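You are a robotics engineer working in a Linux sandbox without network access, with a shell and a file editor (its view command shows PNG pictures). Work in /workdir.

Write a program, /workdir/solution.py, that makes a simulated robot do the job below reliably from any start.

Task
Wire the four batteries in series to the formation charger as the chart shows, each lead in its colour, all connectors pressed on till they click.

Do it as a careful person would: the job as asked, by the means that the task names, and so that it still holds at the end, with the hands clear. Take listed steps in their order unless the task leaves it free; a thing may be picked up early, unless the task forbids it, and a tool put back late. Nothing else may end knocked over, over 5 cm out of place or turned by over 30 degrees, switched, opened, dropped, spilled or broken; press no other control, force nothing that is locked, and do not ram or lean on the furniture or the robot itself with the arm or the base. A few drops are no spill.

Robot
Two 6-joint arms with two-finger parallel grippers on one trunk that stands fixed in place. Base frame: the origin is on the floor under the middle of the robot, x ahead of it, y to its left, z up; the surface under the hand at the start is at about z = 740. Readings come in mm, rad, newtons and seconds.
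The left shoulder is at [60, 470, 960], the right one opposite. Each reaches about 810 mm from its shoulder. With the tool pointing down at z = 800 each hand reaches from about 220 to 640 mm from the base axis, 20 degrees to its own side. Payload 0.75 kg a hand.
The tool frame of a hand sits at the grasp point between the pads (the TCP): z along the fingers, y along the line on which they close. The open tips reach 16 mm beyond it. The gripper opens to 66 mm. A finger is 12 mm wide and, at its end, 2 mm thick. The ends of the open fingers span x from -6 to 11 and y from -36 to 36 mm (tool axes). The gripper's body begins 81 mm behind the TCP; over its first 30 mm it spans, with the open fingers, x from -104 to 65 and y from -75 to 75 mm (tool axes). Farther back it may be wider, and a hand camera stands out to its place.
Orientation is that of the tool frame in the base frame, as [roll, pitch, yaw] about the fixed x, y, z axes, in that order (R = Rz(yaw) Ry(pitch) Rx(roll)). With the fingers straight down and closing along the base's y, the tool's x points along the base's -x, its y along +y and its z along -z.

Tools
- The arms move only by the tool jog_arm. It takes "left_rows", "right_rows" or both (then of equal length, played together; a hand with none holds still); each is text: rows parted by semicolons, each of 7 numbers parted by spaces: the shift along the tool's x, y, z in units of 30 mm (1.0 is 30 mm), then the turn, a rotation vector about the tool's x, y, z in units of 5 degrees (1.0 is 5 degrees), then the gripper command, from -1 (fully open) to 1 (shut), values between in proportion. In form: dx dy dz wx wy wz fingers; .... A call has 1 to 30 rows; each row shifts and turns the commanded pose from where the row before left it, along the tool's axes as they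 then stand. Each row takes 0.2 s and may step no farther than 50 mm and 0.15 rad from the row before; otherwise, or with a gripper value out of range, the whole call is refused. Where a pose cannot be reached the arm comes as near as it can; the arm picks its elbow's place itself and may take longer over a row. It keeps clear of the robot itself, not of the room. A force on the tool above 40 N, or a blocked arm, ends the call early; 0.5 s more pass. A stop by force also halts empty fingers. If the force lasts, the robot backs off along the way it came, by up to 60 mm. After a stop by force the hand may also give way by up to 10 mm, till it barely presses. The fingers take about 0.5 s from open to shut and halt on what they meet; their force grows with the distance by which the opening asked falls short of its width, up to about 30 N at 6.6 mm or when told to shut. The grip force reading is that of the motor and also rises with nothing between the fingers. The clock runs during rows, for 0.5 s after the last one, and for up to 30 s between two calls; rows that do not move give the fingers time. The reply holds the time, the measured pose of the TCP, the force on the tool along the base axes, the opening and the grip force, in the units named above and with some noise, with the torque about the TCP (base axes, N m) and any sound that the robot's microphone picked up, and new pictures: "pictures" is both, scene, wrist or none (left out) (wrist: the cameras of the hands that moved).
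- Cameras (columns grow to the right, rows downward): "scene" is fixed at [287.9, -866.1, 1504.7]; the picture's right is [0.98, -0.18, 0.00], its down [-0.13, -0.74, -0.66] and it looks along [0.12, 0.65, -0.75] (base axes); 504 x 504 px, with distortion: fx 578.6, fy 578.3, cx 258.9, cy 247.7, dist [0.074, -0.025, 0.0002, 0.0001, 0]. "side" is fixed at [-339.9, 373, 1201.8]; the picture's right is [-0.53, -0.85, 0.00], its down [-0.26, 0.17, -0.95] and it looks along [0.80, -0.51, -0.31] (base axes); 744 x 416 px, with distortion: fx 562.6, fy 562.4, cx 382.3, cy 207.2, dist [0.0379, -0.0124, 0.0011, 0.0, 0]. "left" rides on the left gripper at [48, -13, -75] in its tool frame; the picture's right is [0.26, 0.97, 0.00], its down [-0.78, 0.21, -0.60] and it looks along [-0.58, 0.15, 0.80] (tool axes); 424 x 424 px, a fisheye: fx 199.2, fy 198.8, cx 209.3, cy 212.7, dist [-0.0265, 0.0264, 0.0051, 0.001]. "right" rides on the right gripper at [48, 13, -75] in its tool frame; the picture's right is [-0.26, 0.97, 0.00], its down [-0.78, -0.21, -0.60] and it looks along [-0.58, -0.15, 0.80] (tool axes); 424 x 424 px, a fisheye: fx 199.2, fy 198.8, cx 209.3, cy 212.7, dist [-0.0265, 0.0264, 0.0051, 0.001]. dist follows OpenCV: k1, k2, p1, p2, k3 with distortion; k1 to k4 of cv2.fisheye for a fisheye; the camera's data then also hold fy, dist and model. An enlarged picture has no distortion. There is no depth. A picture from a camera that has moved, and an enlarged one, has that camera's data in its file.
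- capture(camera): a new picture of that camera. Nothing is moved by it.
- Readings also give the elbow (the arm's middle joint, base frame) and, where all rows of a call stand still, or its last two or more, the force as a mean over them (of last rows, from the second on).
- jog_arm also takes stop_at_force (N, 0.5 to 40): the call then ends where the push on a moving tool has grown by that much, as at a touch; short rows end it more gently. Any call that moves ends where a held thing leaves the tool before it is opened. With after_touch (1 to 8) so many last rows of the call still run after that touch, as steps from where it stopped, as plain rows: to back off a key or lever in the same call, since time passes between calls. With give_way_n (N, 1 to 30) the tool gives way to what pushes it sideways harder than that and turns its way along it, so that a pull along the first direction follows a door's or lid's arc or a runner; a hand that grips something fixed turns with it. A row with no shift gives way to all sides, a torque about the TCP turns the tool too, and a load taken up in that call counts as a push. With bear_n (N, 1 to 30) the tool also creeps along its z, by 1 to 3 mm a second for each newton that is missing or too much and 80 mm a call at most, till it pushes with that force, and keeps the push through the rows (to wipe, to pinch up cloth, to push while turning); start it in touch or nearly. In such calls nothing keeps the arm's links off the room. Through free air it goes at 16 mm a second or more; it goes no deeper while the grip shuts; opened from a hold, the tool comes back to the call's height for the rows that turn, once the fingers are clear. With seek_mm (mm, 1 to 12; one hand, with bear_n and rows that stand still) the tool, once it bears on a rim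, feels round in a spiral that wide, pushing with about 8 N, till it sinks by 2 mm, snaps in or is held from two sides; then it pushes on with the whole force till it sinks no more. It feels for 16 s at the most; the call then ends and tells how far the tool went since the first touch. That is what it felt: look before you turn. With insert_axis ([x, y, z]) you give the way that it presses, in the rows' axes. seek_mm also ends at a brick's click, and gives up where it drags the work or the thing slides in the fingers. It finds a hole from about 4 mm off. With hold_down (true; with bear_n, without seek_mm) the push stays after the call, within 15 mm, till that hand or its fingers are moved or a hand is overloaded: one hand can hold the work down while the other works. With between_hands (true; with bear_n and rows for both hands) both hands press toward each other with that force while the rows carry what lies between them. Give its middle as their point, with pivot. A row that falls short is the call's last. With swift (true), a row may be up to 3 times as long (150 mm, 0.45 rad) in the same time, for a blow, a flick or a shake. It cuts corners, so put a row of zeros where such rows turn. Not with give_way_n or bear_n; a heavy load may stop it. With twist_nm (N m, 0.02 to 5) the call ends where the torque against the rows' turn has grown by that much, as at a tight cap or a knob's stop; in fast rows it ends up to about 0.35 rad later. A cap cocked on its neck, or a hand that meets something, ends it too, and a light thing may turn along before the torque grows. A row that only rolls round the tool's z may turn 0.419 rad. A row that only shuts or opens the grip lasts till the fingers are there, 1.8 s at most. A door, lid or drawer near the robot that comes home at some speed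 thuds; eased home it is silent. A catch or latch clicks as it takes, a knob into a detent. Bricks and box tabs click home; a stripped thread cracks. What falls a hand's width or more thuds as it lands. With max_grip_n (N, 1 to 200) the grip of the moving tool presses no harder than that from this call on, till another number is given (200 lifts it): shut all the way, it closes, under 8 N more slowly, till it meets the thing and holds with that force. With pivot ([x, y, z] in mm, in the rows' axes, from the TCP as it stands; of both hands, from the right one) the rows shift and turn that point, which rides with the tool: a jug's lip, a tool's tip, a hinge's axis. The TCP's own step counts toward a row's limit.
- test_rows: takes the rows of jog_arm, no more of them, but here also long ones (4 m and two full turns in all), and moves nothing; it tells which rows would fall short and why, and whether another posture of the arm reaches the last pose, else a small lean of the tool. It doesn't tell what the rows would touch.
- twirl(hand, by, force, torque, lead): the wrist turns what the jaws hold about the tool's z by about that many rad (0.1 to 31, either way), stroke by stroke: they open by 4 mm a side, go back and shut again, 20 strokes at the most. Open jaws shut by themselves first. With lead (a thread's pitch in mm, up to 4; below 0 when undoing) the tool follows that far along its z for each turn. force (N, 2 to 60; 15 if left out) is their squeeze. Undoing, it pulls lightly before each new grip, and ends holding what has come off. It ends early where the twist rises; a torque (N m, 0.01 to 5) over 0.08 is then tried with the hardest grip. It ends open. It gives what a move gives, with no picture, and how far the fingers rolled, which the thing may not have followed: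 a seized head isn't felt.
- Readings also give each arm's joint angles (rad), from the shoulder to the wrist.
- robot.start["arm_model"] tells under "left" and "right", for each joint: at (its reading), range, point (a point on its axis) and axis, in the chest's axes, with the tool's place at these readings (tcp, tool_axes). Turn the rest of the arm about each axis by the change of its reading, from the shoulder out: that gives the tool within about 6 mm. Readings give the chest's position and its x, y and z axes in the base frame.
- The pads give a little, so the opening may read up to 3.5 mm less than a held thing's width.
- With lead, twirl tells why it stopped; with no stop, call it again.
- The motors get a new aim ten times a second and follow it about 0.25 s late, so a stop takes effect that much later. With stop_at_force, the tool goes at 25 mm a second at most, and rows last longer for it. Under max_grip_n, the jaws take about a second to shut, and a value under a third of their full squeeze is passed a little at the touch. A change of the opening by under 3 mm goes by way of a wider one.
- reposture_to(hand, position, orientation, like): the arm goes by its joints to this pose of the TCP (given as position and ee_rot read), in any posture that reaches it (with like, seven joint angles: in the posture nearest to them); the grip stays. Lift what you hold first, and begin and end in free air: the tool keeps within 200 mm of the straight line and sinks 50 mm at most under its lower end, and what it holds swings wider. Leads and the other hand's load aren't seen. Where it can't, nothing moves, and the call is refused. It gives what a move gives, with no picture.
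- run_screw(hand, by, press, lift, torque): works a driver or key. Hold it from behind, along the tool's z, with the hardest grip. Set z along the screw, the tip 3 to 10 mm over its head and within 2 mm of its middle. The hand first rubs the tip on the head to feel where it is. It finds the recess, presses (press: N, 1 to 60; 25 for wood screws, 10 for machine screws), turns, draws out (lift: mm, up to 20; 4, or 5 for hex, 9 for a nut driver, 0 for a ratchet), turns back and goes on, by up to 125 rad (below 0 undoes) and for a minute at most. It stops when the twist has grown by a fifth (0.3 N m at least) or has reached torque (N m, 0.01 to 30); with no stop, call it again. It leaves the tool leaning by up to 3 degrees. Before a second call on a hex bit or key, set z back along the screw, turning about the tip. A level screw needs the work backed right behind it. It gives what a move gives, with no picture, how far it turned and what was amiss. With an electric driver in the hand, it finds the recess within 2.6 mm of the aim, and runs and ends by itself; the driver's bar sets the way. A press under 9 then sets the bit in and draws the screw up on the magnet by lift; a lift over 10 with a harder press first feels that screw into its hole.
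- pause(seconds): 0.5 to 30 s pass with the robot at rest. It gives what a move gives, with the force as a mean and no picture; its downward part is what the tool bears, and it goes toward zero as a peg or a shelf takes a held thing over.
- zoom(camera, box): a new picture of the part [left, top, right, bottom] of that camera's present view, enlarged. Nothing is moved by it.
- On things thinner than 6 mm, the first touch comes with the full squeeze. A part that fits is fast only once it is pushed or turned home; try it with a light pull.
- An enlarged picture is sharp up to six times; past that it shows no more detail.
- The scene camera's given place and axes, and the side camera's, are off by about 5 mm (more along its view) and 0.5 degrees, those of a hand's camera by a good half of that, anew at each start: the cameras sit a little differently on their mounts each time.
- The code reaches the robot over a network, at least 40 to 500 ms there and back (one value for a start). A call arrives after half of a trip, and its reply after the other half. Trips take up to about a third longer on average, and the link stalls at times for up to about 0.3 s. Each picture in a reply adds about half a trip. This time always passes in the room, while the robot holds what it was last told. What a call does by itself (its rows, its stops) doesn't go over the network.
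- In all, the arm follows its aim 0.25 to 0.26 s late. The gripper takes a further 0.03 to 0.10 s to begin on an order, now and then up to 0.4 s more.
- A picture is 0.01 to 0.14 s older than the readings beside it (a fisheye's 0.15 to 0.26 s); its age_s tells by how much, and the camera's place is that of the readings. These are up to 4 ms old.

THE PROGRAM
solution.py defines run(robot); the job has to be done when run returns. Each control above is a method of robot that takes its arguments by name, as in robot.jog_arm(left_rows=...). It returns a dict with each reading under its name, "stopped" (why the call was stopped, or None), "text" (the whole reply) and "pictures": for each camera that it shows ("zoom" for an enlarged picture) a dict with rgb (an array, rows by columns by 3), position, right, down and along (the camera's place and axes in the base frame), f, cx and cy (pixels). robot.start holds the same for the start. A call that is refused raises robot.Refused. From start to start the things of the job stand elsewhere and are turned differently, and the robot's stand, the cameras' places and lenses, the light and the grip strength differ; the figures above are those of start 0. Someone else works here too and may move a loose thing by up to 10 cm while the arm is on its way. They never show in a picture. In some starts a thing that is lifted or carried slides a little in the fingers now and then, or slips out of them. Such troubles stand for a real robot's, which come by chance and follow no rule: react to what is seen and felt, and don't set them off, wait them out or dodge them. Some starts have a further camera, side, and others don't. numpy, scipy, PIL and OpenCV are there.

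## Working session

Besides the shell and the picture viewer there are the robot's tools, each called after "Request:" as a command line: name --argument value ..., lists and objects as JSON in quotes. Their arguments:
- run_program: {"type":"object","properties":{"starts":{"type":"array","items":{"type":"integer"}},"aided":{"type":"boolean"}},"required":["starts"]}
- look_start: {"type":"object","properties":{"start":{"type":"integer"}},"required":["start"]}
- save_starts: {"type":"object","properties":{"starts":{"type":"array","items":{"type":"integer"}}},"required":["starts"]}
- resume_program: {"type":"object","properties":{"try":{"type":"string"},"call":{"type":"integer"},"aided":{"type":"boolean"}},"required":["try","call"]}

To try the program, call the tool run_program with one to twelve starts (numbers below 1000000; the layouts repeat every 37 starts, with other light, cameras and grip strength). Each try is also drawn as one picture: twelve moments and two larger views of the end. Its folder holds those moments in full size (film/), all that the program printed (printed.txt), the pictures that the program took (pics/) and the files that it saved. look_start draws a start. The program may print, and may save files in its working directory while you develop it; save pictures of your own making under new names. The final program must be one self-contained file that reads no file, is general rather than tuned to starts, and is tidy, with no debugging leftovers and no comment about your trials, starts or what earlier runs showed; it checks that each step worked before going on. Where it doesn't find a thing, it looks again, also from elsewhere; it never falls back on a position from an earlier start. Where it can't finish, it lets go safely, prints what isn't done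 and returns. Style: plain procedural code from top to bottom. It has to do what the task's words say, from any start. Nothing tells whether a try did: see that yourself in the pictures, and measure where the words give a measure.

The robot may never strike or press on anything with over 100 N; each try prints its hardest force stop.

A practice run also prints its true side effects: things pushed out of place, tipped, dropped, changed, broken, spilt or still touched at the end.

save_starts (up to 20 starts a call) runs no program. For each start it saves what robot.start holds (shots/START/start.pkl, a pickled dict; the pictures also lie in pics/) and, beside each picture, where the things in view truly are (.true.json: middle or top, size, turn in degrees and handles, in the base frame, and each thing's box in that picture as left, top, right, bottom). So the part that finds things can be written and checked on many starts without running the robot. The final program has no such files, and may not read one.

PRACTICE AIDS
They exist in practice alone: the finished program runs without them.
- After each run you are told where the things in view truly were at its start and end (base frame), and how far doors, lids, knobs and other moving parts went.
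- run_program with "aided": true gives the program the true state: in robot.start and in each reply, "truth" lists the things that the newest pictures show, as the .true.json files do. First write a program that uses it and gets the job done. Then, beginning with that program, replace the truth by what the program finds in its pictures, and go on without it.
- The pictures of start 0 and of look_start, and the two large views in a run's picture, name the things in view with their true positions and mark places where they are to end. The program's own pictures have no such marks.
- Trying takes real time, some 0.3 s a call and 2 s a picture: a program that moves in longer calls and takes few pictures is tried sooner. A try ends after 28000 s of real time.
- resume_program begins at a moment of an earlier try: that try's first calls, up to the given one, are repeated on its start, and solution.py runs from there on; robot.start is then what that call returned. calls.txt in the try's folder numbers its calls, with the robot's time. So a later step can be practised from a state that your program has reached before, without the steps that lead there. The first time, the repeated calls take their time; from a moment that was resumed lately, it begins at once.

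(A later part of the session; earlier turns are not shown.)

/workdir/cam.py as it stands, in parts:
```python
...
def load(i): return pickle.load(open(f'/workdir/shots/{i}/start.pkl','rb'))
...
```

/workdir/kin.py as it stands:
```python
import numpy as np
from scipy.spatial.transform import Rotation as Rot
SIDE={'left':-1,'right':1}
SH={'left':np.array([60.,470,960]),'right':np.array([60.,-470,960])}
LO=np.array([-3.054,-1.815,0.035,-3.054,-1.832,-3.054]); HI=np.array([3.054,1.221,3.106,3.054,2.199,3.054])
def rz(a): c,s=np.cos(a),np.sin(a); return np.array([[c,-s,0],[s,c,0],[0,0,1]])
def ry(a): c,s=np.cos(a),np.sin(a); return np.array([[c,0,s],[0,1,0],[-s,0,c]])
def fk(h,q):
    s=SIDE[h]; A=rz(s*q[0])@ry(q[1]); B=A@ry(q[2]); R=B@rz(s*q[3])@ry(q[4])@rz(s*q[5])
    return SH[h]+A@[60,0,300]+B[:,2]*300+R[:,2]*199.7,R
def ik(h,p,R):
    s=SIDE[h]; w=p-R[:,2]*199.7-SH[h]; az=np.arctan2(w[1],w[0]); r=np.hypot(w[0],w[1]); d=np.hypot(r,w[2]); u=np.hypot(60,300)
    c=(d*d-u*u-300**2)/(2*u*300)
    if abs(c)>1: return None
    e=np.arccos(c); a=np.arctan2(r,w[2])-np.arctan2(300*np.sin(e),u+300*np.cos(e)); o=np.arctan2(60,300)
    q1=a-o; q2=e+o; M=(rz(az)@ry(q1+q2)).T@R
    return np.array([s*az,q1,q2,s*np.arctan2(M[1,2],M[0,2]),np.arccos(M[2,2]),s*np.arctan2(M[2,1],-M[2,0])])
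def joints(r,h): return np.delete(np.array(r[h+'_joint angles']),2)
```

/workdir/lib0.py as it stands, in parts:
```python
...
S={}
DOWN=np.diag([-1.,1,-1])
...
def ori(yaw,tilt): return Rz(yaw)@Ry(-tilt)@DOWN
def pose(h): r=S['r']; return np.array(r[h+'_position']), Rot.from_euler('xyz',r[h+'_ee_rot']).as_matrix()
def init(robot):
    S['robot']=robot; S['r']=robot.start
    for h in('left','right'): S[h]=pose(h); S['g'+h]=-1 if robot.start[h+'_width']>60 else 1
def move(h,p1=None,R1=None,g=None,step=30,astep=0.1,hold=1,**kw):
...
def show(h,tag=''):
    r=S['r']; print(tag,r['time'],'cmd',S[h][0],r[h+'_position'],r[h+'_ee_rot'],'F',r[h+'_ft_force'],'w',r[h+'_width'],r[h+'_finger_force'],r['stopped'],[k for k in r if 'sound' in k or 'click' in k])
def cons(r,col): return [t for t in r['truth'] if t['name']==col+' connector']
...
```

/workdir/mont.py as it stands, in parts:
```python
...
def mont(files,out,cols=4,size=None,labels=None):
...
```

```bash
cd /workdir && cat m6.py m8.py tr.py mont.py; cat shots/18/pics/000_scene.true.json | head -c 5000
```

```text
from cam import *
from kin import *
from scipy.optimize import least_squares
from scipy.spatial import cKDTree
from mont import mont
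CY=np.array([31+19.45*k for k in range(6)]); CAPS=np.array([[sx*22.9,sy*y,827.5] for sx in(-1,1) for sy in(-1,1) for y in CY])
def yb(p):
    f=p['rgb'].astype(np.float32); y=(np.minimum(f[...,0],f[...,1])-f[...,2])/(f.max(2)+10)
    yy=np.minimum(f[...,0],f[...,1])-f[...,2]
    M=(y>0.15)&(yy>25)&(yy>0.55*cv2.dilate(cv2.GaussianBlur(yy,(0,0),0.8),np.ones((9,9))))
    n,l,st,c=cv2.connectedComponentsWithStats(M.astype(np.uint8),connectivity=4)
    return np.array([c[i] for i in range(1,n) if 6<st[i,4]<3000]),np.array([st[i,4] for i in range(1,n) if 6<st[i,4]<3000])
def moved(p,x,piv):
    R=Rot.from_rotvec(x[3:]).as_matrix(); q=dict(p); q['position']=piv+R@(p['position']-piv)+x[:3]
    for k in('right','down','along'): q[k]=R@p[k]
    return q
def pnp(p,X,piv):
    b,a=yb(p); D=rays(p,b); T=cKDTree(D); V=X-p['position']; dist=np.linalg.norm(V,axis=1); V/=dist[:,None]; res=[]
    for j in range(len(X)):
      for i in T.query_ball_point(V[j],0.16):
        w=np.cross(V[j],D[i])
        for roll in (-.08,-.04,0,.04,.08):
            R=Rot.from_rotvec(D[i]*roll)*Rot.from_rotvec(w); d=T.query(R.apply(V))[0]*dist
            res.append((np.clip(1-(d/7)**2,0,1).sum(),R.inv().as_rotvec()))
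    res.sort(key=lambda t:-t[0]); best=None
    for sc,w in res[:200:10]:
        x=np.r_[Rot.from_rotvec(w).apply(piv-p['position'])+p['position']-piv,w]
        for tol in(7,5,3,2):
            q=moved(p,x,piv); V=X-q['position']; dist=np.linalg.norm(V,axis=1); d,k=cKDTree(rays(q,b)).query(V/dist[:,None]); el=np.abs(V[:,2])/dist
            area=(np.pi*6.5**2*el+13*3*np.sqrt(1-el**2))*(p['f']/dist)**2
            ok=(d*dist<tol)&(a[k]>0.6*area)&(a[k]<1.7*area)&(el>0.3)
            if ok.sum()<4: break
            r=least_squares(lambda x:np.r_[(project(moved(p,x,piv),X[ok])-b[k[ok]]).ravel()/0.3,x[:3]/15,x[3:]/0.08],x,loss='soft_l1'); x=r.x
        else:
            s=ok.sum()-0.02*(x[:3]**2).sum()/10
            if best is None or s>best[0]: best=(s,x,ok,b[k[ok]],np.sqrt(np.mean(r.fun[:-6]**2))*0.3,np.linalg.inv(r.jac.T@r.jac))
    return best
if __name__=='__main__':
  out={}
  for st in(33,18,1,9):
    key,c,log=pickle.load(open(f'runs/007_start{st}/cal.pkl','rb')); X=CAPS+[c[0],c[1],0]
    for h,cmd,r in log:
        p=r['pictures'][h]; piv=np.array(r[h+'_position']); B=pnp(p,X,piv)
        if B is None: print(st,h,'none'); continue
        R=Rot.from_euler('xyz',r[h+'_ee_rot']).as_matrix()
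        if 0: print(st,h[0],B[2].sum(),f'{B[4]:.2f}','dp',B[1][:3].round(1),'dp_tool',(R.T@B[1][:3]).round(1),'rot',np.degrees(B[1][3:]).round(1),'tool',np.degrees(R.T@B[1][3:]).round(1),'q',joints(r,h).round(1))
        out.setdefault((st,h),[]).append((joints(r,h),piv,R,{k:v for k,v in p.items() if k!='rgb'},X[B[2]]-[c[0],c[1],0],B[3],c,cmd))
  pickle.dump(out,open('calobs.pkl','wb'))
from m6 import *
obs=pickle.load(open('calobs.pkl','rb'))
def jac(h,q):
    p,R=fk(h,q); J=np.zeros((6,6))
    for i in range(6):
        d=q.copy(); d[i]+=1e-5; p2,R2=fk(h,d); J[:3,i]=(p2-p)/1e-5; J[3:,i]=Rot.from_matrix(R2@R.T).as_rotvec()/1e-5
    return J
def grav(h,q):
    s=SIDE[h]
    def U(q):
        A=rz(s*q[0])@ry(q[1]); B=A@ry(q[2]); R=B@rz(s*q[3])@ry(q[4])@rz(s*q[5])
        e=A@[60,0,300]; w=e+B[:,2]*300
        return (0.8*0.7*e[2]+0.8*(e[2]+w[2])/2+0.8*(w+R@[-8,0,80])[2])*0.0098
    return np.array([(U(q+np.eye(6)[i]*1e-5)-U(q))/1e-5 for i in range(6)])
for mode in ['off','off+grav','off+grav+sign']:
 for (st,h),O in obs.items():
    O=[o for o in O if len(o[4])>=8]; Js=[jac(h,o[0]) for o in O]; G=[grav(h,o[0]) for o in O]
    E=[ik(h,*o[7])-o[0] for o in O]
    def cam(x,i):
        q,piv,R,p,X,uv,c,cmd=O[i]; dq=x[:6]+x[14:20]*G[i]+x[20:26]*np.tanh(E[i]/0.003); d=Js[i]@dq
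        m=moved(p,np.r_[R@x[6:9],R@x[9:12]],p['position']); return moved(m,d,piv),X+[c[0]+x[12],c[1]+x[13],0]
    def f(x):
        out=[(project(*cam(x,i))-O[i][5]).ravel() for i in range(len(O))]
        return np.concatenate(out+[x[:6]/0.05,x[6:9]/3,x[9:12]/0.005,x[12:14]/1,x[14:20]/(0.02 if 'grav' in mode else 1e-6),x[20:26]/(0.01 if 'sign' in mode else 1e-6)])
    r=least_squares(f,np.zeros(26),loss='soft_l1',x_scale='jac'); x=r.x
    per=[np.sqrt(np.mean((project(*cam(x,i))-O[i][5])**2)) for i in range(len(O))]
    print(mode,st,h[0],len(O),f'med {np.median(per):.2f} max {max(per):.2f}','dq',np.degrees(x[:6]).round(1),'mnt',x[6:9].round(1),np.degrees(x[9:12]).round(1),x[12:14].round(1),np.degrees(x[14:20]).round(1) if 'grav' in mode else '',np.degrees(x[20:26]).round(2) if 'sign' in mode else '')
import json,glob,numpy as np
def truth(i):
    best=[]
    seen=set()
    for f in sorted(glob.glob(f'shots/{i}/pics/*.true.json')):
        for t in json.load(open(f))['things']:
            k=(t['name'],tuple(t['centre']))
            if k not in seen: seen.add(k); best.append(t)
    return best
if __name__=='__main__':
  names=set()
  for i in range(40):
    T=truth(i)
    s=f'{i}: '
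    for t in T:
        names.add(t['name'])
        if 'connector' in t['name']: s+=f"{t['name'][:3]}({t['centre'][0]:.0f},{t['centre'][1]:.0f}" + (f",z{t['centre'][2]:.0f},t{t['tilt']}" if t['tilt'] or abs(t['centre'][2]-756)>1 else '')+") "
        if 'chart' in t['name']: s+=f"chart({t['centre'][0]:.0f},{t['centre'][1]:.0f},{t['yaw']:.0f})"
    print(s)
  print(names)
import sys
from PIL import Image, ImageDraw
def mont(files,out,cols=4,size=None,labels=None):
    ims=[Image.open(f).convert('RGB') if isinstance(f,str) else Image.fromarray(f) for f in files]
    if size: ims=[im.resize((size,int(size*im.height/im.width)),Image.LANCZOS) for im in ims]
    w=max(i.width for i in ims); h=max(i.height for i in ims)
    rows=(len(ims)+cols-1)//cols
    M=Image.new('RGB',(w*min(cols,len(ims)),h*rows))
    for k,im in enumerate(ims):
        d=ImageDraw.Draw(im)
        lab=labels[k] if labels else (files[k].split('/')[-1] if isinstance(files[k],str) else str(k))
        d.rectangle([0,0,6*len(lab)+4,12],fill=(0,0,0)); d.text((2,0),lab,fill=(255,255,0))
        M.paste(im,((k%cols)*w,(k//cols)*h))
    M.save(out)
if __name__=='__main__':
    mont(sys.argv[4:],sys.argv[1],int(sys.argv[2]),int(sys.argv[3]) or None)
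{"time_s": 0.0, "things": [{"name": "red lead", "centre": [382.0, 241.0, 749.0], "corners": [[467.0, 220.0, 756.0], [476.0, 243.0, 760.0], [301.0, 257.0, 755.0], [283.0, 232.0, 760.0]], "top_z": 761.0, "box": [165, 360, 327, 410]}, {"name": "red connector", "centre": [274.0, 216.0, 756.0], "size": [22.0, 22.0, 33.0], "yaw": 62.0, "tilt": 0, "foot_top_z": [740.0, 773.0], "box": [323, 369, 348, 405]}, {"name": "red connector", "centre": [478.0, 261.0, 756.0], "size": [22.0, 22.0, 33.0], "yaw": -96.0, "tilt": 0, "foot_top_z": [740.0, 773.0], "box": [143, 359, 166, 394]}, {"name": "black lead", "centre": [346.0, -329.0, 750.0], "corners": [[262.0, -361.0, 760.0], [461.0, -326.0, 760.0], [461.0, -326.0, 760.0], [255.0, -339.0, 755.0]], "top_z": 761.0, "box": [363, 245, 410, 258]}, {"name": "black connector", "centre": [274.0, -374.0, 756.0], "size": [22.0, 22.0, 33.0], "yaw": 135.0, "tilt": 0, "foot_top_z": [740.0, 773.0], "box": [392, 236, 406, 254]}, {"name": "black connector", "centre": [479.0, -329.0, 756.0], "size": [22.0, 22.0, 33.0], "yaw": 170.0, "tilt": 0, "foot_top_z": [740.0, 773.0]}, {"name": "black lead", "centre": [399.0, -416.0, 755.0], "corners": [[291.0, -450.0, 761.0], [508.0, -387.0, 758.0], [508.0, -387.0, 758.0], [289.0, -445.0, 760.0]], "top_z": 761.0, "box": [352, 233, 392, 238]}, {"name": "black connector", "centre": [283.0, -428.0, 756.0], "size": [22.0, 22.0, 33.0], "yaw": -71.0, "tilt": 0, "foot_top_z": [740.0, 773.0], "box": [391, 230, 403, 247]}, {"name": "black connector", "centre": [488.0, -385.0, 756.0], "size": [22.0, 22.0, 33.0], "yaw": -6.0, "tilt": 0, "foot_top_z": [740.0, 773.0]}, {"name": "black lead", "centre": [420.0, -480.0, 751.0], "corners": [[310.0, -498.0, 758.0], [524.0, -481.0, 761.0], [524.0, -479.0, 756.0], [310.0, -498.0, 758.0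]], "top_z": 761.0, "box": [305, 228, 389, 231]}, {"name": "black connector", "centre": [328.0, -494.0, 756.0], "size": [22.0, 22.0, 33.0], "yaw": -161.0, "tilt": 0, "foot_top_z": [740.0, 773.0], "box": [375, 222, 390, 238]}, {"name": "black connector", "centre": [502.0, -487.0, 756.0], "size": [22.0, 22.0, 33.0], "yaw": 13.0, "tilt": 0, "foot_top_z": [740.0, 773.0], "box": [300, 217, 309, 231]}, {"name": "blue lead", "centre": [406.0, 312.0, 753.0], "corners": [[302.0, 275.0, 760.0], [505.0, 304.0, 758.0], [505.0, 304.0, 758.0], [302.0, 275.0, 760.0]], "top_z": 762.0, "box": [122, 398, 297, 434]}, {"name": "blue connector", "centre": [284.0, 273.0, 756.0], "size": [22.0, 22.0, 33.0], "yaw": 9.0, "tilt": 0, "foot_top_z": [740.0, 773.0], "box": [297, 393, 327, 432]}, {"name": "blue connector", "centre": [489.0, 315.0, 756.0], "size": [22.0, 22.0, 33.0], "yaw": -34.0, "tilt": 0, "foot_top_z": [740.0, 773.0], "box": [108, 380, 132, 418]}]}
```

View /workdir/start0/pics/000_scene.png

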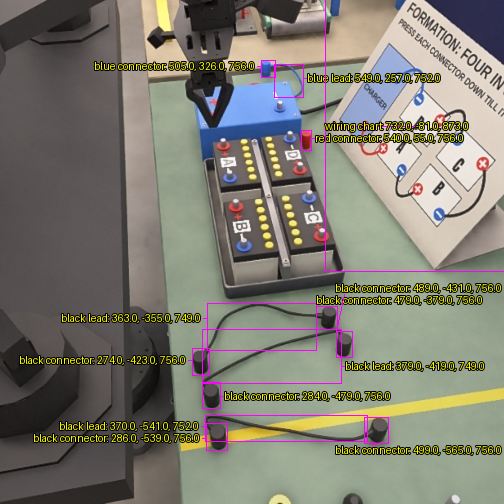

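```bash
cd /workdir && cat > m10.py <<'E'
from cam import *
from mont import mont
L=pickle.load(open('runs/008_start18/grip.pkl','rb'))
ims=[z['pictures']['zoom']['rgb'] for r,z in L]
mont(ims,'view/a.png',3,None)
L=pickle.load(open('runs/008_start33/fing.pkl','rb'))
ims=[r['pictures'][h]['rgb'] for h,r,z in L[:3]]+[z['pictures']['zoom']['rgb'] for h,r,z in L[:3]]
L=pickle.load(open('runs/008_start9/fing.pkl','rb'))
ims+=[z['pictures']['zoom']['rgb'] for h,r,z in L[3:]]
mont(ims,'view/b.png',3,None)
E
python3 m10.py
```

```text
(no output)
```

View /workdir/view/a.png

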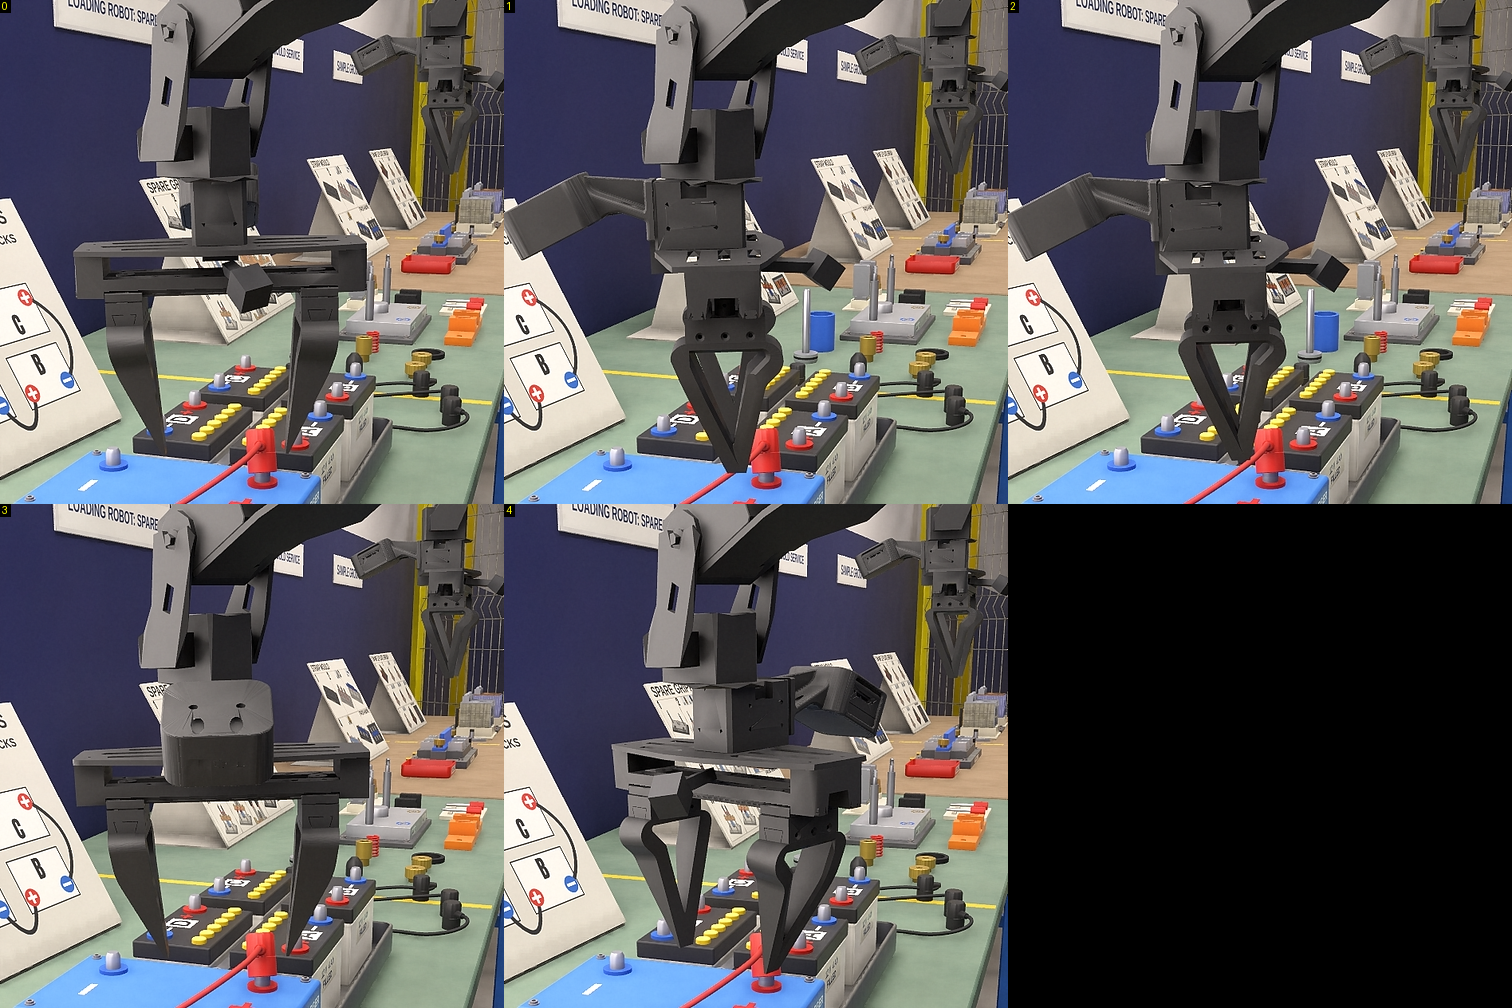

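View /workdir/view/b.png

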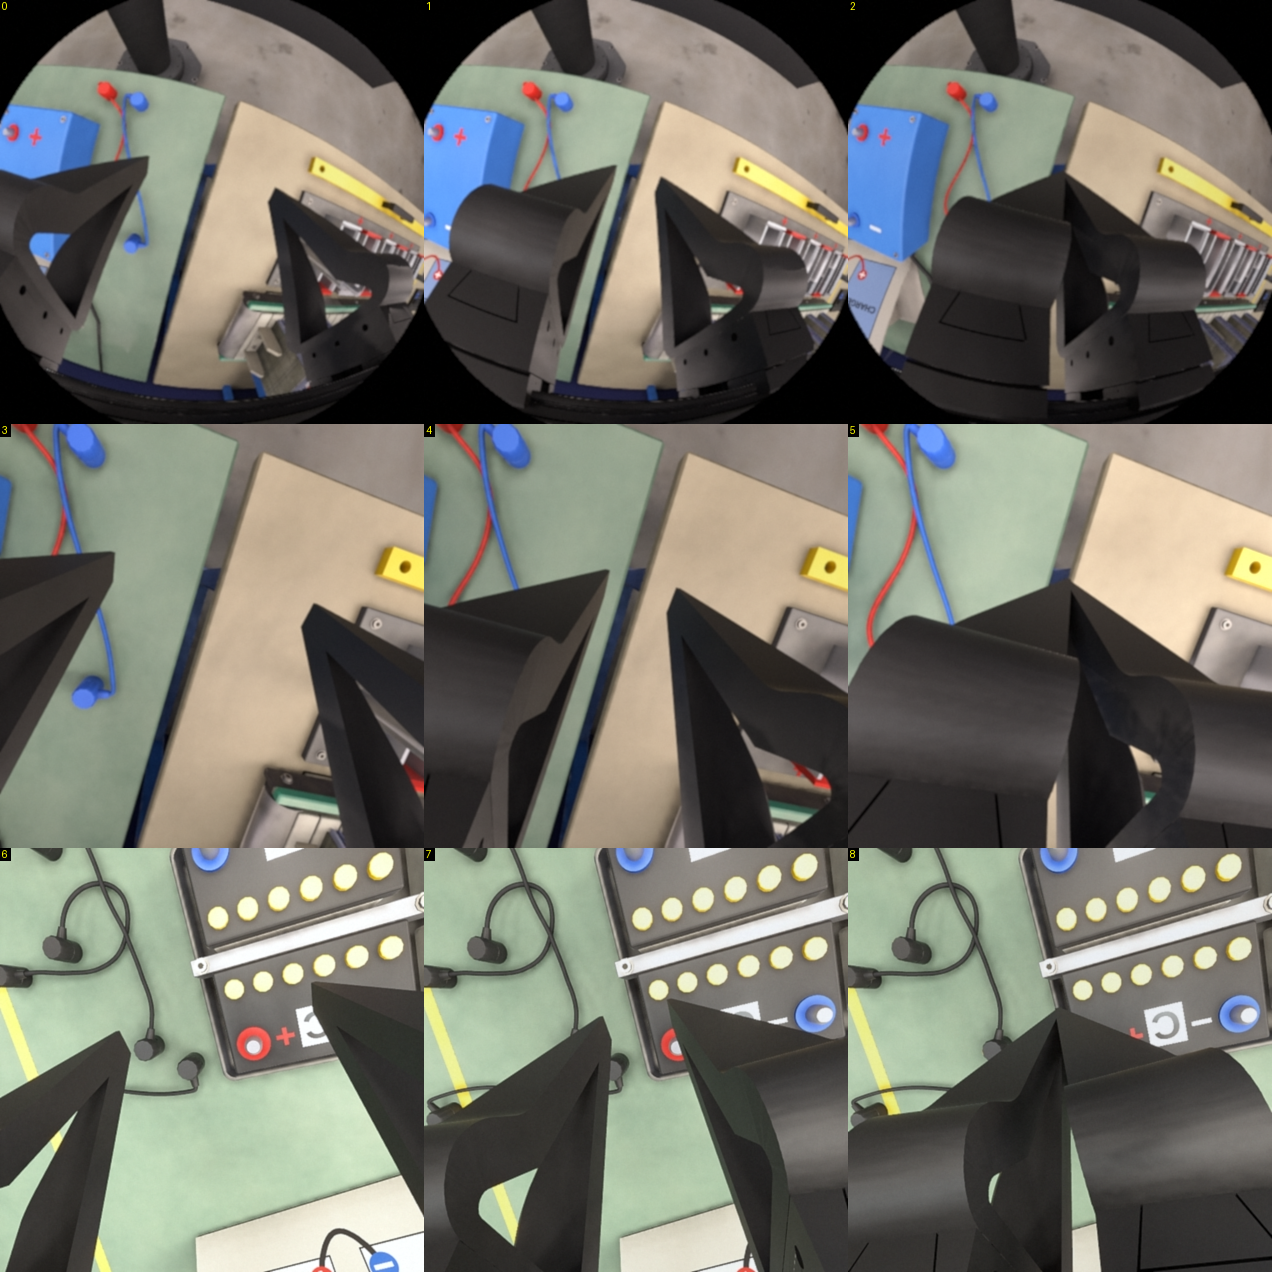

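```bash
cd /workdir && cat > exp.py <<'E'
import os,sys
def held(r): return max(cons(r,'red'),key=lambda t:t['centre'][2])
def run(robot):
    init(robot); r=robot.start; h='left'
    print(os.getcwd(),sys.argv,os.cpu_count(),[k for k in r])
    v={157.8:0}.get(round(float(r['pictures']['scene']['position'][0]),1),None)
    import re; m=re.search(r'start(\d+)',os.getcwd()); 
    v=int(m.group(1))//37 if m else (0 if v==0 else 1+int(abs(r['pictures']['scene']['position'][0])*10)%3)
    print('variant',v)
    move('right',[300,-400,1050],DOWN)
    T=[t for t in cons(r,'red')]; print(T)
    c=np.array([274,216,756.]); R=ori(-100,0)
    move(h,[330,300,950],DOWN)
    r=move(h,c+[0,0,100],R,g=-1,pictures='wrist')
    r=move(h,c+[0,0,45],R,g=-1,pictures='wrist',hold=3)
    # fingertip true place from the connector's place in the picture
    p=r['pictures'][h]; f=p['rgb'].astype(float); M=((f[...,0]>1.6*f[...,1])&(f[...,0]>1.6*f[...,2])&(f[...,0]>50)).astype(np.uint8)
    M=cv2.morphologyEx(M,cv2.MORPH_OPEN,cv2.getStructuringElement(cv2.MORPH_ELLIPSE,(19,19)))
    n,l,st,cen=cv2.connectedComponentsWithStats(M); k=1+np.argmin(np.hypot(*(cen[1:]-[212,200]).T))
    x=(cen[k]-[p['cx'],p['cy']])/p['f']; t=np.hypot(*x); d=np.r_[x/t*np.sin(t),np.cos(t)]@np.array([p['right'],p['down'],p['along']])
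    X=np.array(p['position'])+d*(107*np.pi*0+ (2*np.sqrt(np.pi)*0)+ (757-p['position'][2])/d[2]); print('seen at',X)
    r=move(h,[X[0],X[1],762],R,step=10,hold=3); show(h)
    r=move(h,g=1); show(h)
    r=move(h,c+[20,0,120],step=10)
    P=np.array([363,119.,866.])+[[0,0,0],[3,0,0],[0,-4,0],[-2,2,0]][v%4]
    r=move(h,P+[0,0,15],ori(-60,0),step=10,pictures='wrist'); show(h); print(held(r))
    for k in range(4):
        r=move(h,S[h][0]+(P-held(r)['centre']),step=10,pictures='wrist',hold=2); show(h); print(held(r))
    if v==0:
      for k in range(12):
        r=move(h,S[h][0]+[0,0,-3],hold=2,pictures='wrist'); show(h); print(r['left_mean force'],held(r))
        if 'click' in r['text']: print(r['text']); break
    else:
        r=robot.jog_arm(left_rows='0 0 0 0 0 0 1;0 0 0 0 0 0 1',bear_n=[20,20,30,12][v%4],seek_mm=6,pictures='wrist'); print(r['text'][:1500]); print({k:v for k,v in r.items() if k not in('text','pictures','truth')}); print(held(r)); S['r']=r; S[h]=pose(h)
    r=move(h,g=-0.4,pictures='wrist',hold=3); print(held(r)); show(h)
    r=move(h,S[h][0]+[0,0,100],pictures='both'); print(held(r))
E
cat lib0.py kin.py exp.py > solution.py
```

```text
(no output)
```

Request:
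run_program --starts '[18,55,92,129]' --aided true

```text
start 18: the program ran to its end; ended at 46 s after 26 calls; force stops 1, the hardest at 49 N; side effects: none; picture: runs/009_start18/film.png
truly, at the start (base frame, mm): red lead middle [382.0, 241.0, 749.0]; red connector middle [274.0, 216.0, 756.0], turned 62.0 degrees; red connector middle [478.0, 261.0, 756.0], turned -96.0 degrees; black lead middle [346.0, -329.0, 750.0]; black connector middle [274.0, -374.0, 756.0], turned 135.0 degrees; black connector middle [479.0, -329.0, 756.0], turned 170.0 degrees; black lead middle [399.0, -416.0, 755.0]; black connector middle [283.0, -428.0, 756.0], turned -71.0 degrees; black connector middle [488.0, -385.0, 756.0], turned -6.0 degrees; black lead middle [420.0, -480.0, 751.0]; black connector middle [328.0, -494.0, 756.0], turned -161.0 degrees; black connector middle [502.0, -487.0, 756.0], turned 13.0 degrees; blue lead middle [406.0, 312.0, 753.0]; blue connector middle [284.0, 273.0, 756.0], turned 9.0 degrees; blue connector middle [489.0, 315.0, 756.0], turned -34.0 degrees
truly, at the end (base frame, mm): red lead middle [421.0, 202.0, 818.0]; red connector middle [365.0, 116.0, 852.0], turned 96.0 degrees; red connector middle [499.0, 258.0, 751.0], turned -113.0 degrees; black lead middle [346.0, -329.0, 750.0]; black connector middle [274.0, -374.0, 756.0], turned 135.0 degrees; black connector middle [479.0, -329.0, 756.0], turned 170.0 degrees; black lead middle [399.0, -416.0, 755.0]; black connector middle [283.0, -428.0, 756.0], turned -71.0 degrees; black connector middle [488.0, -385.0, 756.0], turned -6.0 degrees; black lead middle [420.0, -480.0, 751.0]; black connector middle [328.0, -494.0, 756.0], turned -161.0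 degrees; black connector middle [502.0, -487.0, 756.0], turned 13.0 degrees; blue lead middle [406.0, 312.0, 753.0]; blue connector middle [284.0, 273.0, 756.0], turned 9.0 degrees; blue connector middle [489.0, 315.0, 756.0], turned -34.0 degrees; knurled thumb nut middle [350.0, -590.0, 750.0], turned -90.0 degrees
] F [-1.0, -1.6, 7.7] w 20.5 33.3 None []
[-0.13, -0.2, 5.88] {'name': 'red connector', 'centre': [364.0, 116.0, 859.0], 'size': [22.0, 22.0, 33.0], 'yaw': 98.0, 'tilt': 3, 'foot_top_z': [842.0, 876.0]}
 33.6 cmd [360. 115. 866.] [363.9, 111.4, 886.6] [3.133, 0.037, 2.107] F [0.6, -1.4, 8.4] w 20.4 33.3 None []
[0.18, -0.85, 8.91] {'name': 'red connector', 'centre': [364.0, 115.0, 859.0], 'size': [22.0, 22.0, 33.0], 'yaw': 97.0, 'tilt': 7, 'foot_top_z': [841.0, 877.0]}
 35.0 cmd [360. 115. 863.] [364.7, 110.5, 885.9] [3.133, 0.042, 2.106] F [2.2, -0.8, 9.2] w 20.4 32.2 None []
[0.74, -1.2, 9.88] {'name': 'red connector', 'centre': [365.0, 115.0, 858.0], 'size': [22.0, 22.0, 33.0], 'yaw': 97.0, 'tilt': 10, 'foot_top_z': [840.0, 877.0]}
 36.3 cmd [360. 115. 860.] [364.5, 112.1, 880.0] [3.133, 0.034, 2.106] F [1.3, -1.5, 6.8] w 20.5 32.7 None []
[1.62, -1.19, 6.63] {'name': 'red connector', 'centre': [364.0, 117.0, 852.0], 'size': [22.0, 22.0, 33.0], 'yaw': 97.0, 'tilt': 12, 'foot_top_z': [833.0, 871.0]}
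 37.7 cmd [360. 115. 857.] [365.3, 111.7, 879.3] [3.133, 0.04, 2.108] F [0.8, 0.0, 10.6] w 20.5 33.1 None []
[0.51, -0.46, 10.28] {'name': 'red connector', 'centre': [365.0, 116.0, 852.0], 'size': [22.0, 22.0, 33.0], 'yaw': 96.0, 'tilt': 14, 'foot_top_z': [832.0, 871.0]}
 39.0 cmd [360. 115. 854.] [365.8, 111.0, 878.5] [3.131, 0.043, 2.108] F [0.2, 0.7, 14.3] w 20.4 33.0 None []
[-0.83, 0.23, 13.83] {'name': 'red connector', 'centre': [365.0, 116.0, 851.0], 'size': [22.0, 22.0, 33.0], 'yaw': 96.0, 'tilt': 16, 'foot_top_z': [831.0, 871.0]}
 40.4 cmd [360. 115. 851.] [366.3, 110.0, 878.0] [3.131, 0.051, 2.108] F [-1.2, 1.5, 18.3] w 20.4 32.8 None []
[0.01, 0.18, 17.01] {'name': 'red connector', 'centre': [365.0, 116.0, 851.0], 'size': [22.0, 22.0, 33.0], 'yaw': 95.0, 'tilt': 18, 'foot_top_z': [831.0, 871.0]}
 41.7 cmd [360. 115. 848.] [366.8, 109.7, 877.6] [3.131, 0.052, 2.108] F [-1.3, 1.8, 20.0] w 20.4 32.9 None []
[-1.72, 2.5, 19.25] {'name': 'red connector', 'centre': [366.0, 115.0, 851.0], 'size': [22.0, 22.0, 33.0], 'yaw': 95.0, 'tilt': 20, 'foot_top_z': [830.0, 871.0]}
{'name': 'red connector', 'centre': [365.0, 116.0, 852.0], 'size': [22.0, 22.0, 33.0], 'yaw': 96.0, 'tilt': 14, 'foot_top_z': [832.0, 871.0]}
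 44.2 cmd [360. 115. 848.] [366.5, 110.0, 877.8] [3.129, 0.05, 2.107] F [-1.3, 1.9, 0.0] w 46.4 0.0 None []
{'name': 'red connector', 'centre': [365.0, 116.0, 852.0], 'size': [22.0, 22.0, 33.0], 'yaw': 96.0, 'tilt': 14, 'foot_top_z': [832.0, 871.0]}

start 55: the program ran to its end; ended at 43 s after 15 calls; force stops 1, the hardest at 40 N; side effects: none; picture: runs/009_start55/film.png
truly, at the start (base frame, mm): red lead middle [382.0, 241.0, 749.0]; red connector middle [274.0, 216.0, 756.0], turned 62.0 degrees; red connector middle [478.0, 261.0, 756.0], turned -96.0 degrees; black lead middle [346.0, -329.0, 750.0]; black connector middle [274.0, -374.0, 756.0], turned 135.0 degrees; black connector middle [479.0, -329.0, 756.0], turned 170.0 degrees; black lead middle [399.0, -416.0, 755.0]; black connector middle [283.0, -428.0, 756.0], turned -71.0 degrees; black connector middle [488.0, -385.0, 756.0], turned -6.0 degrees; black lead middle [420.0, -480.0, 751.0]; black connector middle [328.0, -494.0, 756.0], turned -161.0 degrees; black connector middle [502.0, -487.0, 756.0], turned 13.0 degrees; blue lead middle [406.0, 312.0, 753.0]; blue connector middle [284.0, 273.0, 756.0], turned 9.0 degrees; blue connector middle [489.0, 315.0, 756.0], turned -34.0 degrees
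truly, at the end (base frame, mm): red lead middle [382.0, 241.0, 749.0]; red connector middle [274.0, 216.0, 756.0], turned 62.0 degrees; red connector middle [478.0, 261.0, 756.0], turned -96.0 degrees; black lead middle [346.0, -329.0, 750.0]; black connector middle [274.0, -374.0, 756.0], turned 135.0 degrees; black connector middle [479.0, -329.0, 756.0], turned 170.0 degrees; black lead middle [399.0, -416.0, 755.0]; black connector middle [283.0, -428.0, 756.0], turned -71.0 degrees; black connector middle [488.0, -385.0, 756.0], turned -6.0 degrees; black lead middle [420.0, -480.0, 751.0]; black connector middle [328.0, -494.0, 756.0], turned -161.0 degrees; black connector middle [502.0, -487.0, 756.0], turned 13.0 degrees; blue lead middle [406.0, 312.0, 753.0]; blue connector middle [284.0, 273.0, 756.0], turned 9.0 degrees; blue connector middle [489.0, 315.0, 756.0], turned -34.0 degrees; knurled thumb nut middle [350.0, -590.0, 750.0], turned -90.0 degrees
nector', 'centre': [274.0, 216.0, 756.0], 'size': [22.0, 22.0, 33.0], 'yaw': 62.0, 'tilt': 0, 'foot_top_z': [740.0, 773.0]}
time: 39.1
left_position: [435.2, 44.5, 877.7]
left_ee_rot: [-3.14, -0.017, 2.085]
left_ft_force: [5.1, -6.0, -0.4]
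left_mean force: [7.23, -8.43, 0.17]
left_wrist_torque: [0.05, 0.09, 0.06]
left_width: 0.0
left_finger_force: 17.2
left_joint angles: [0.848, 0.897, 0.0, 0.749, -0.002, 1.513, -0.208]
left_elbow: [239.7, 266.1, 1100.2]
right_position: [299.3, -400.4, 1047.1]
right_ee_rot: [3.136, -0.005, 3.136]
right_ft_force: [-0.6, -0.4, -0.4]
right_mean force: [-0.79, -0.19, -0.71]
right_wrist_torque: [-0.01, -0.08, -0.01]
right_width: 65.9
right_finger_force: 0.0
right_joint angles: [0.278, -0.358, 0.0, 1.979, 0.007, 1.525, 0.283]
right_elbow: [12.1, -484.1, 1262.0]
left joints allow a turn about the tool's z of: [2.793, -3.142]
chest position: [0.0, 0.1, 959.9]
chest axes: [[1.0, 0.0, 0.0], [0.0, 1.0, 0.0], [0.0, 0.0, 1.0]]
stops so far: 1, the hardest at 40 N
{'stopped': None, 'time': 39.1, 'left_position': [435.2, 44.5, 877.7], 'left_ee_rot': [-3.14, -0.017, 2.085], 'left_ft_force': [5.1, -6.0, -0.4], 'left_mean force': [7.23, -8.43, 0.17], 'left_wrist_torque': [0.05, 0.09, 0.06], 'left_width': 0.0, 'left_finger_force': 17.2, 'left_joint angles': [0.848, 0.897, 0.0, 0.749, -0.002, 1.513, -0.208], 'left_elbow': [239.7, 266.1, 1100.2], 'right_position': [299.3, -400.4, 1047.1], 'right_ee_rot': [3.136, -0.005, 3.136], 'right_ft_force': [-0.6, -0.4, -0.4], 'right_mean force': [-0.79, -0.19, -0.71], 'right_wrist_torque': [-0.01, -0.08, -0.01], 'right_width': 65.9, 'right_finger_force': 0.0, 'right_joint angles': [0.278, -0.358, 0.0, 1.979, 0.007, 1.525, 0.283], 'right_elbow': [12.1, -484.1, 1262.0], "left joints allow a turn about the tool's z of": [2.793, -3.142], 'chest position': [0.0, 0.1, 959.9], 'chest axes': [[1.0, 0.0, 0.0], [0.0, 1.0, 0.0], [0.0, 0.0, 1.0]], 'stops so far': '1, the hardest at 40 N'}
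{'name': 'red connector', 'centre': [274.0, 216.0, 756.0], 'size': [22.0, 22.0, 33.0], 'yaw': 62.0, 'tilt': 0, 'foot_top_z': [740.0, 773.0]}
{'name': 'red connector', 'centre': [274.0, 216.0, 756.0], 'size': [22.0, 22.0, 33.0], 'yaw': 62.0, 'tilt': 0, 'foot_top_z': [740.0, 773.0]}
 40.9 cmd [435.2  44.5 877.7] [434.8, 44.5, 876.7] [-3.138, -0.019, 2.086] F [7.3, -8.5, -0.6] w 46.4 0.0 None []
{'name': 'red connector', 'centre': [274.0, 216.0, 756.0], 'size': [22.0, 22.0, 33.0], 'yaw': 62.0, 'tilt': 0, 'foot_top_z': [740.0, 773.0]}

start 92: the program ran to its end; ended at 39 s after 15 calls; force stops 1, the hardest at 40 N; side effects: none; picture: runs/009_start92/film.png
truly, at the start (base frame, mm): red lead middle [382.0, 241.0, 749.0]; red connector middle [274.0, 217.0, 756.0], turned 62.0 degrees; red connector middle [478.0, 261.0, 756.0], turned -96.0 degrees; black lead middle [346.0, -329.0, 750.0]; black connector middle [274.0, -374.0, 756.0], turned 135.0 degrees; black connector middle [479.0, -329.0, 756.0], turned 170.0 degrees; black lead middle [399.0, -416.0, 755.0]; black connector middle [283.0, -427.0, 756.0], turned -71.0 degrees; black connector middle [488.0, -385.0, 756.0], turned -6.0 degrees; black lead middle [420.0, -480.0, 751.0]; black connector middle [328.0, -494.0, 756.0], turned -161.0 degrees; black connector middle [502.0, -486.0, 756.0], turned 13.0 degrees; blue lead middle [406.0, 312.0, 753.0]; blue connector middle [284.0, 273.0, 756.0], turned 9.0 degrees; blue connector middle [489.0, 315.0, 756.0], turned -34.0 degrees
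truly, at the end (base frame, mm): red lead middle [425.0, 201.0, 819.0]; red connector middle [368.0, 114.0, 852.0], turned 82.0 degrees; red connector middle [497.0, 258.0, 751.0], turned -115.0 degrees; black lead middle [346.0, -329.0, 750.0]; black connector middle [274.0, -374.0, 756.0], turned 135.0 degrees; black connector middle [479.0, -329.0, 756.0], turned 170.0 degrees; black lead middle [399.0, -416.0, 755.0]; black connector middle [283.0, -427.0, 756.0], turned -71.0 degrees; black connector middle [488.0, -385.0, 756.0], turned -6.0 degrees; black lead middle [420.0, -480.0, 751.0]; black connector middle [328.0, -494.0, 756.0], turned -161.0 degrees; black connector middle [502.0, -486.0, 756.0], turned 13.0 degrees; blue lead middle [406.0, 312.0, 753.0]; blue connector middle [284.0, 273.0, 756.0], turned 9.0 degrees; blue connector middle [489.0, 315.0, 756.0], turned -34.0 degrees; knurled thumb nut middle [350.0, -590.0, 750.0], turned -90.0 degrees
t: [3.136, -0.007, 3.14]
right_ft_force: [-0.2, 0.5, 0.3]
right_mean force: [-0.3, -0.09, -0.09]
right_wrist_torque: [0.01, -0.01, -0.02]
right_width: 66.0
right_finger_force: 0.1
right_joint angles: [0.278, -0.356, 0.0, 1.976, 0.007, 1.527, 0.279]
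right_elbow: [13.0, -483.0, 1262.2]
left joints allow a turn about the tool's z of: [2.793, -3.142]
the left tool went since the first touch: [8.4, -8.6, -40.0]
chest position: [-0.2, -0.0, 960.0]
chest axes: [[1.0, 0.0, 0.0001], [0.0, 1.0, 0.0], [-0.0001, 0.0, 1.0]]
stops so far: 1, the hardest at 40 N
stopped in row 2 (left hand): it sank and bears again, or is held from two sides; the commanded pose is now the measured one
{'stopped': 'stopped in row 2 (left hand): it sank and bears again, or is held from two sides; the commanded pose is now the measured one', 'time': 35.2, 'left_position': [374.2, 98.8, 843.9], 'left_ee_rot': [3.133, 0.061, 2.103], 'left_ft_force': [-1.8, 2.1, 4.5], 'left_mean force': [-0.02, -1.22, 12.5], 'left_wrist_torque': [-0.05, -0.09, 0.0], 'left_width': 16.4, 'left_finger_force': 23.9, 'left_joint angles': [0.867, 0.555, 0.0, 1.501, 0.003, 1.025, -0.175], 'left_elbow': [195.0, 311.0, 1184.0], 'right_position': [299.9, -400.2, 1047.5], 'right_ee_rot': [3.136, -0.007, 3.14], 'right_ft_force': [-0.2, 0.5, 0.3], 'right_mean force': [-0.3, -0.09, -0.09], 'right_wrist_torque': [0.01, -0.01, -0.02], 'right_width': 66.0, 'right_finger_force': 0.1, 'right_joint angles': [0.278, -0.356, 0.0, 1.976, 0.007, 1.527, 0.279], 'right_elbow': [13.0, -483.0, 1262.2], "left joints allow a turn about the tool's z of": [2.793, -3.142], 'the left tool went since the first touch': [8.4, -8.6, -40.0], 'chest position': [-0.2, -0.0, 960.0], 'chest axes': [[1.0, 0.0, 0.0001], [0.0, 1.0, 0.0], [-0.0001, 0.0, 1.0]], 'stops so far': '1, the hardest at 40 N', 'stopped in row 2 (left hand)': 'it sank and bears again, or is held from two sides; the commanded pose is now the measured one'}
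{'name': 'red connector', 'centre': [368.0, 113.0, 851.0], 'size': [22.0, 22.0, 33.0], 'yaw': 81.0, 'tilt': 32, 'foot_top_z': [829.0, 873.0]}
{'name': 'red connector', 'centre': [368.0, 114.0, 852.0], 'size': [22.0, 22.0, 33.0], 'yaw': 82.0, 'tilt': 28, 'foot_top_z': [830.0, 874.0]}
 37.2 cmd [374.2  98.8 843.9] [374.1, 98.8, 844.0] [3.135, 0.061, 2.103] F [-2.7, 1.2, 0.2] w 46.2 0.0 None []
{'name': 'red connector', 'centre': [368.0, 114.0, 852.0], 'size': [22.0, 22.0, 33.0], 'yaw': 82.0, 'tilt': 28, 'foot_top_z': [831.0, 874.0]}

start 129: the program ran to its end; ended at 43 s after 15 calls; force stops 1, the hardest at 57 N; side effects: none; picture: runs/009_start129/film.png
truly, at the start (base frame, mm): red lead middle [382.0, 241.0, 749.0]; red connector middle [274.0, 216.0, 756.0], turned 62.0 degrees; red connector middle [478.0, 261.0, 756.0], turned -96.0 degrees; black lead middle [346.0, -329.0, 750.0]; black connector middle [274.0, -374.0, 756.0], turned 135.0 degrees; black connector middle [479.0, -329.0, 756.0], turned 170.0 degrees; black lead middle [399.0, -416.0, 755.0]; black connector middle [283.0, -428.0, 756.0], turned -71.0 degrees; black connector middle [488.0, -385.0, 756.0], turned -6.0 degrees; black lead middle [420.0, -480.0, 751.0]; black connector middle [328.0, -494.0, 756.0], turned -161.0 degrees; black connector middle [502.0, -487.0, 756.0], turned 13.0 degrees; blue lead middle [406.0, 312.0, 753.0]; blue connector middle [284.0, 273.0, 756.0], turned 9.0 degrees; blue connector middle [489.0, 315.0, 756.0], turned -34.0 degrees; knurled thumb nut middle [350.0, -590.0, 750.0], turned -90.0 degrees
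truly, at the end (base frame, mm): red lead middle [382.0, 241.0, 749.0]; red connector middle [274.0, 216.0, 756.0], turned 62.0 degrees; red connector middle [478.0, 261.0, 756.0], turned -96.0 degrees; black lead middle [346.0, -329.0, 750.0]; black connector middle [274.0, -374.0, 756.0], turned 135.0 degrees; black connector middle [479.0, -329.0, 756.0], turned 170.0 degrees; black lead middle [399.0, -416.0, 755.0]; black connector middle [283.0, -428.0, 756.0], turned -71.0 degrees; black connector middle [488.0, -385.0, 756.0], turned -6.0 degrees; black lead middle [420.0, -480.0, 751.0]; black connector middle [328.0, -494.0, 756.0], turned -161.0 degrees; black connector middle [502.0, -487.0, 756.0], turned 13.0 degrees; blue lead middle [406.0, 312.0, 753.0]; blue connector middle [284.0, 273.0, 756.0], turned 9.0 degrees; blue connector middle [489.0, 315.0, 756.0], turned -34.0 degrees; knurled thumb nut middle [350.0, -590.0, 750.0], turned -90.0 degrees
ame': 'red connector', 'centre': [274.0, 216.0, 756.0], 'size': [22.0, 22.0, 33.0], 'yaw': 62.0, 'tilt': 0, 'foot_top_z': [740.0, 773.0]}
time: 39.0
left_position: [431.8, 42.3, 882.9]
left_ee_rot: [-3.14, -0.017, 2.08]
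left_ft_force: [6.0, -5.8, -0.6]
left_mean force: [7.58, -8.57, 0.25]
left_wrist_torque: [0.06, 0.08, 0.0]
left_width: 0.0
left_finger_force: 17.1
left_joint angles: [0.855, 0.89, 0.0, 0.747, -0.003, 1.522, -0.206]
left_elbow: [236.9, 266.1, 1102.0]
right_position: [301.2, -399.2, 1049.1]
right_ee_rot: [3.14, -0.003, -3.141]
right_ft_force: [-0.4, 0.5, -0.9]
right_mean force: [-0.32, -0.08, -0.19]
right_wrist_torque: [0.0, -0.06, 0.03]
right_width: 66.1
right_finger_force: 0.0
right_joint angles: [0.283, -0.353, 0.0, 1.967, 0.003, 1.531, 0.281]
right_elbow: [14.0, -482.9, 1262.0]
left joints allow a turn about the tool's z of: [2.793, -3.142]
chest position: [0.1, -0.3, 959.9]
chest axes: [[1.0, 0.0, 0.0], [0.0, 1.0, 0.0], [0.0, 0.0, 1.0]]
stops so far: 1, the hardest at 57 N
{'stopped': None, 'time': 39.0, 'left_position': [431.8, 42.3, 882.9], 'left_ee_rot': [-3.14, -0.017, 2.08], 'left_ft_force': [6.0, -5.8, -0.6], 'left_mean force': [7.58, -8.57, 0.25], 'left_wrist_torque': [0.06, 0.08, 0.0], 'left_width': 0.0, 'left_finger_force': 17.1, 'left_joint angles': [0.855, 0.89, 0.0, 0.747, -0.003, 1.522, -0.206], 'left_elbow': [236.9, 266.1, 1102.0], 'right_position': [301.2, -399.2, 1049.1], 'right_ee_rot': [3.14, -0.003, -3.141], 'right_ft_force': [-0.4, 0.5, -0.9], 'right_mean force': [-0.32, -0.08, -0.19], 'right_wrist_torque': [0.0, -0.06, 0.03], 'right_width': 66.1, 'right_finger_force': 0.0, 'right_joint angles': [0.283, -0.353, 0.0, 1.967, 0.003, 1.531, 0.281], 'right_elbow': [14.0, -482.9, 1262.0], "left joints allow a turn about the tool's z of": [2.793, -3.142], 'chest position': [0.1, -0.3, 959.9], 'chest axes': [[1.0, 0.0, 0.0], [0.0, 1.0, 0.0], [0.0, 0.0, 1.0]], 'stops so far': '1, the hardest at 57 N'}
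{'name': 'red connector', 'centre': [274.0, 216.0, 756.0], 'size': [22.0, 22.0, 33.0], 'yaw': 62.0, 'tilt': 0, 'foot_top_z': [740.0, 773.0]}
{'name': 'red connector', 'centre': [274.0, 216.0, 756.0], 'size': [22.0, 22.0, 33.0], 'yaw': 62.0, 'tilt': 0, 'foot_top_z': [740.0, 773.0]}
 40.9 cmd [431.8  42.3 882.9] [431.7, 42.4, 882.5] [-3.14, -0.017, 2.079] F [7.0, -9.5, 0.2] w 46.1 0.1 None []
{'name': 'red connector', 'centre': [274.0, 216.0, 756.0], 'size': [22.0, 22.0, 33.0], 'yaw': 62.0, 'tilt': 0, 'foot_top_z': [740.0, 773.0]}
```

```bash
cd /workdir && head -c 700 runs/009_start18/printed.txt; echo; tail -5 runs/009_start18/calls.txt | cut -c1-200; cat > exp.py <<'E'
def held(r): return max(cons(r,'red'),key=lambda t:t['centre'][2])
def run(robot):
    init(robot); r=robot.start; h='left'
    R=ori(-60,0)
    r=move(h,[362,114,915],R,g=0.8,hold=4,pictures='wrist'); show(h)
    r=move(h,[362,114,893],R,hold=2,step=5,pictures='wrist'); show(h); print(held(r))
    for k in range(14):
        r=move(h,S[h][0]+[0,0,-3],hold=2,pictures='wrist'); t=held(r); print(S[h][0],r['left_position'],r['left_mean force'],t['centre'],t['tilt'],t['yaw'])
        if 'click' in r['text'] or r['stopped']: print(r['text']); print([k for k in r]); break
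    r=move(h,S[h][0]+[0,0,60],pictures='both'); print(held(r))
    robot.zoom(camera='scene',box=[230,230,330,330])
E
cat lib0.py kin.py exp.py > solution.py
```

```text
variant 0
[{'name': 'red connector', 'centre': [274.0, 216.0, 756.0], 'size': [22.0, 22.0, 33.0], 'yaw': 62.0, 'tilt': 0, 'foot_top_z': [740.0, 773.0]}, {'name': 'red connector', 'centre': [478.0, 261.0, 756.0], 'size': [22.0, 22.0, 33.0], 'yaw': -96.0, 'tilt':
22 39.0 s jog_arm
23 40.4 s jog_arm
24 41.7 s jog_arm
25 44.2 s jog_arm
26 46.0 s jog_arm
```

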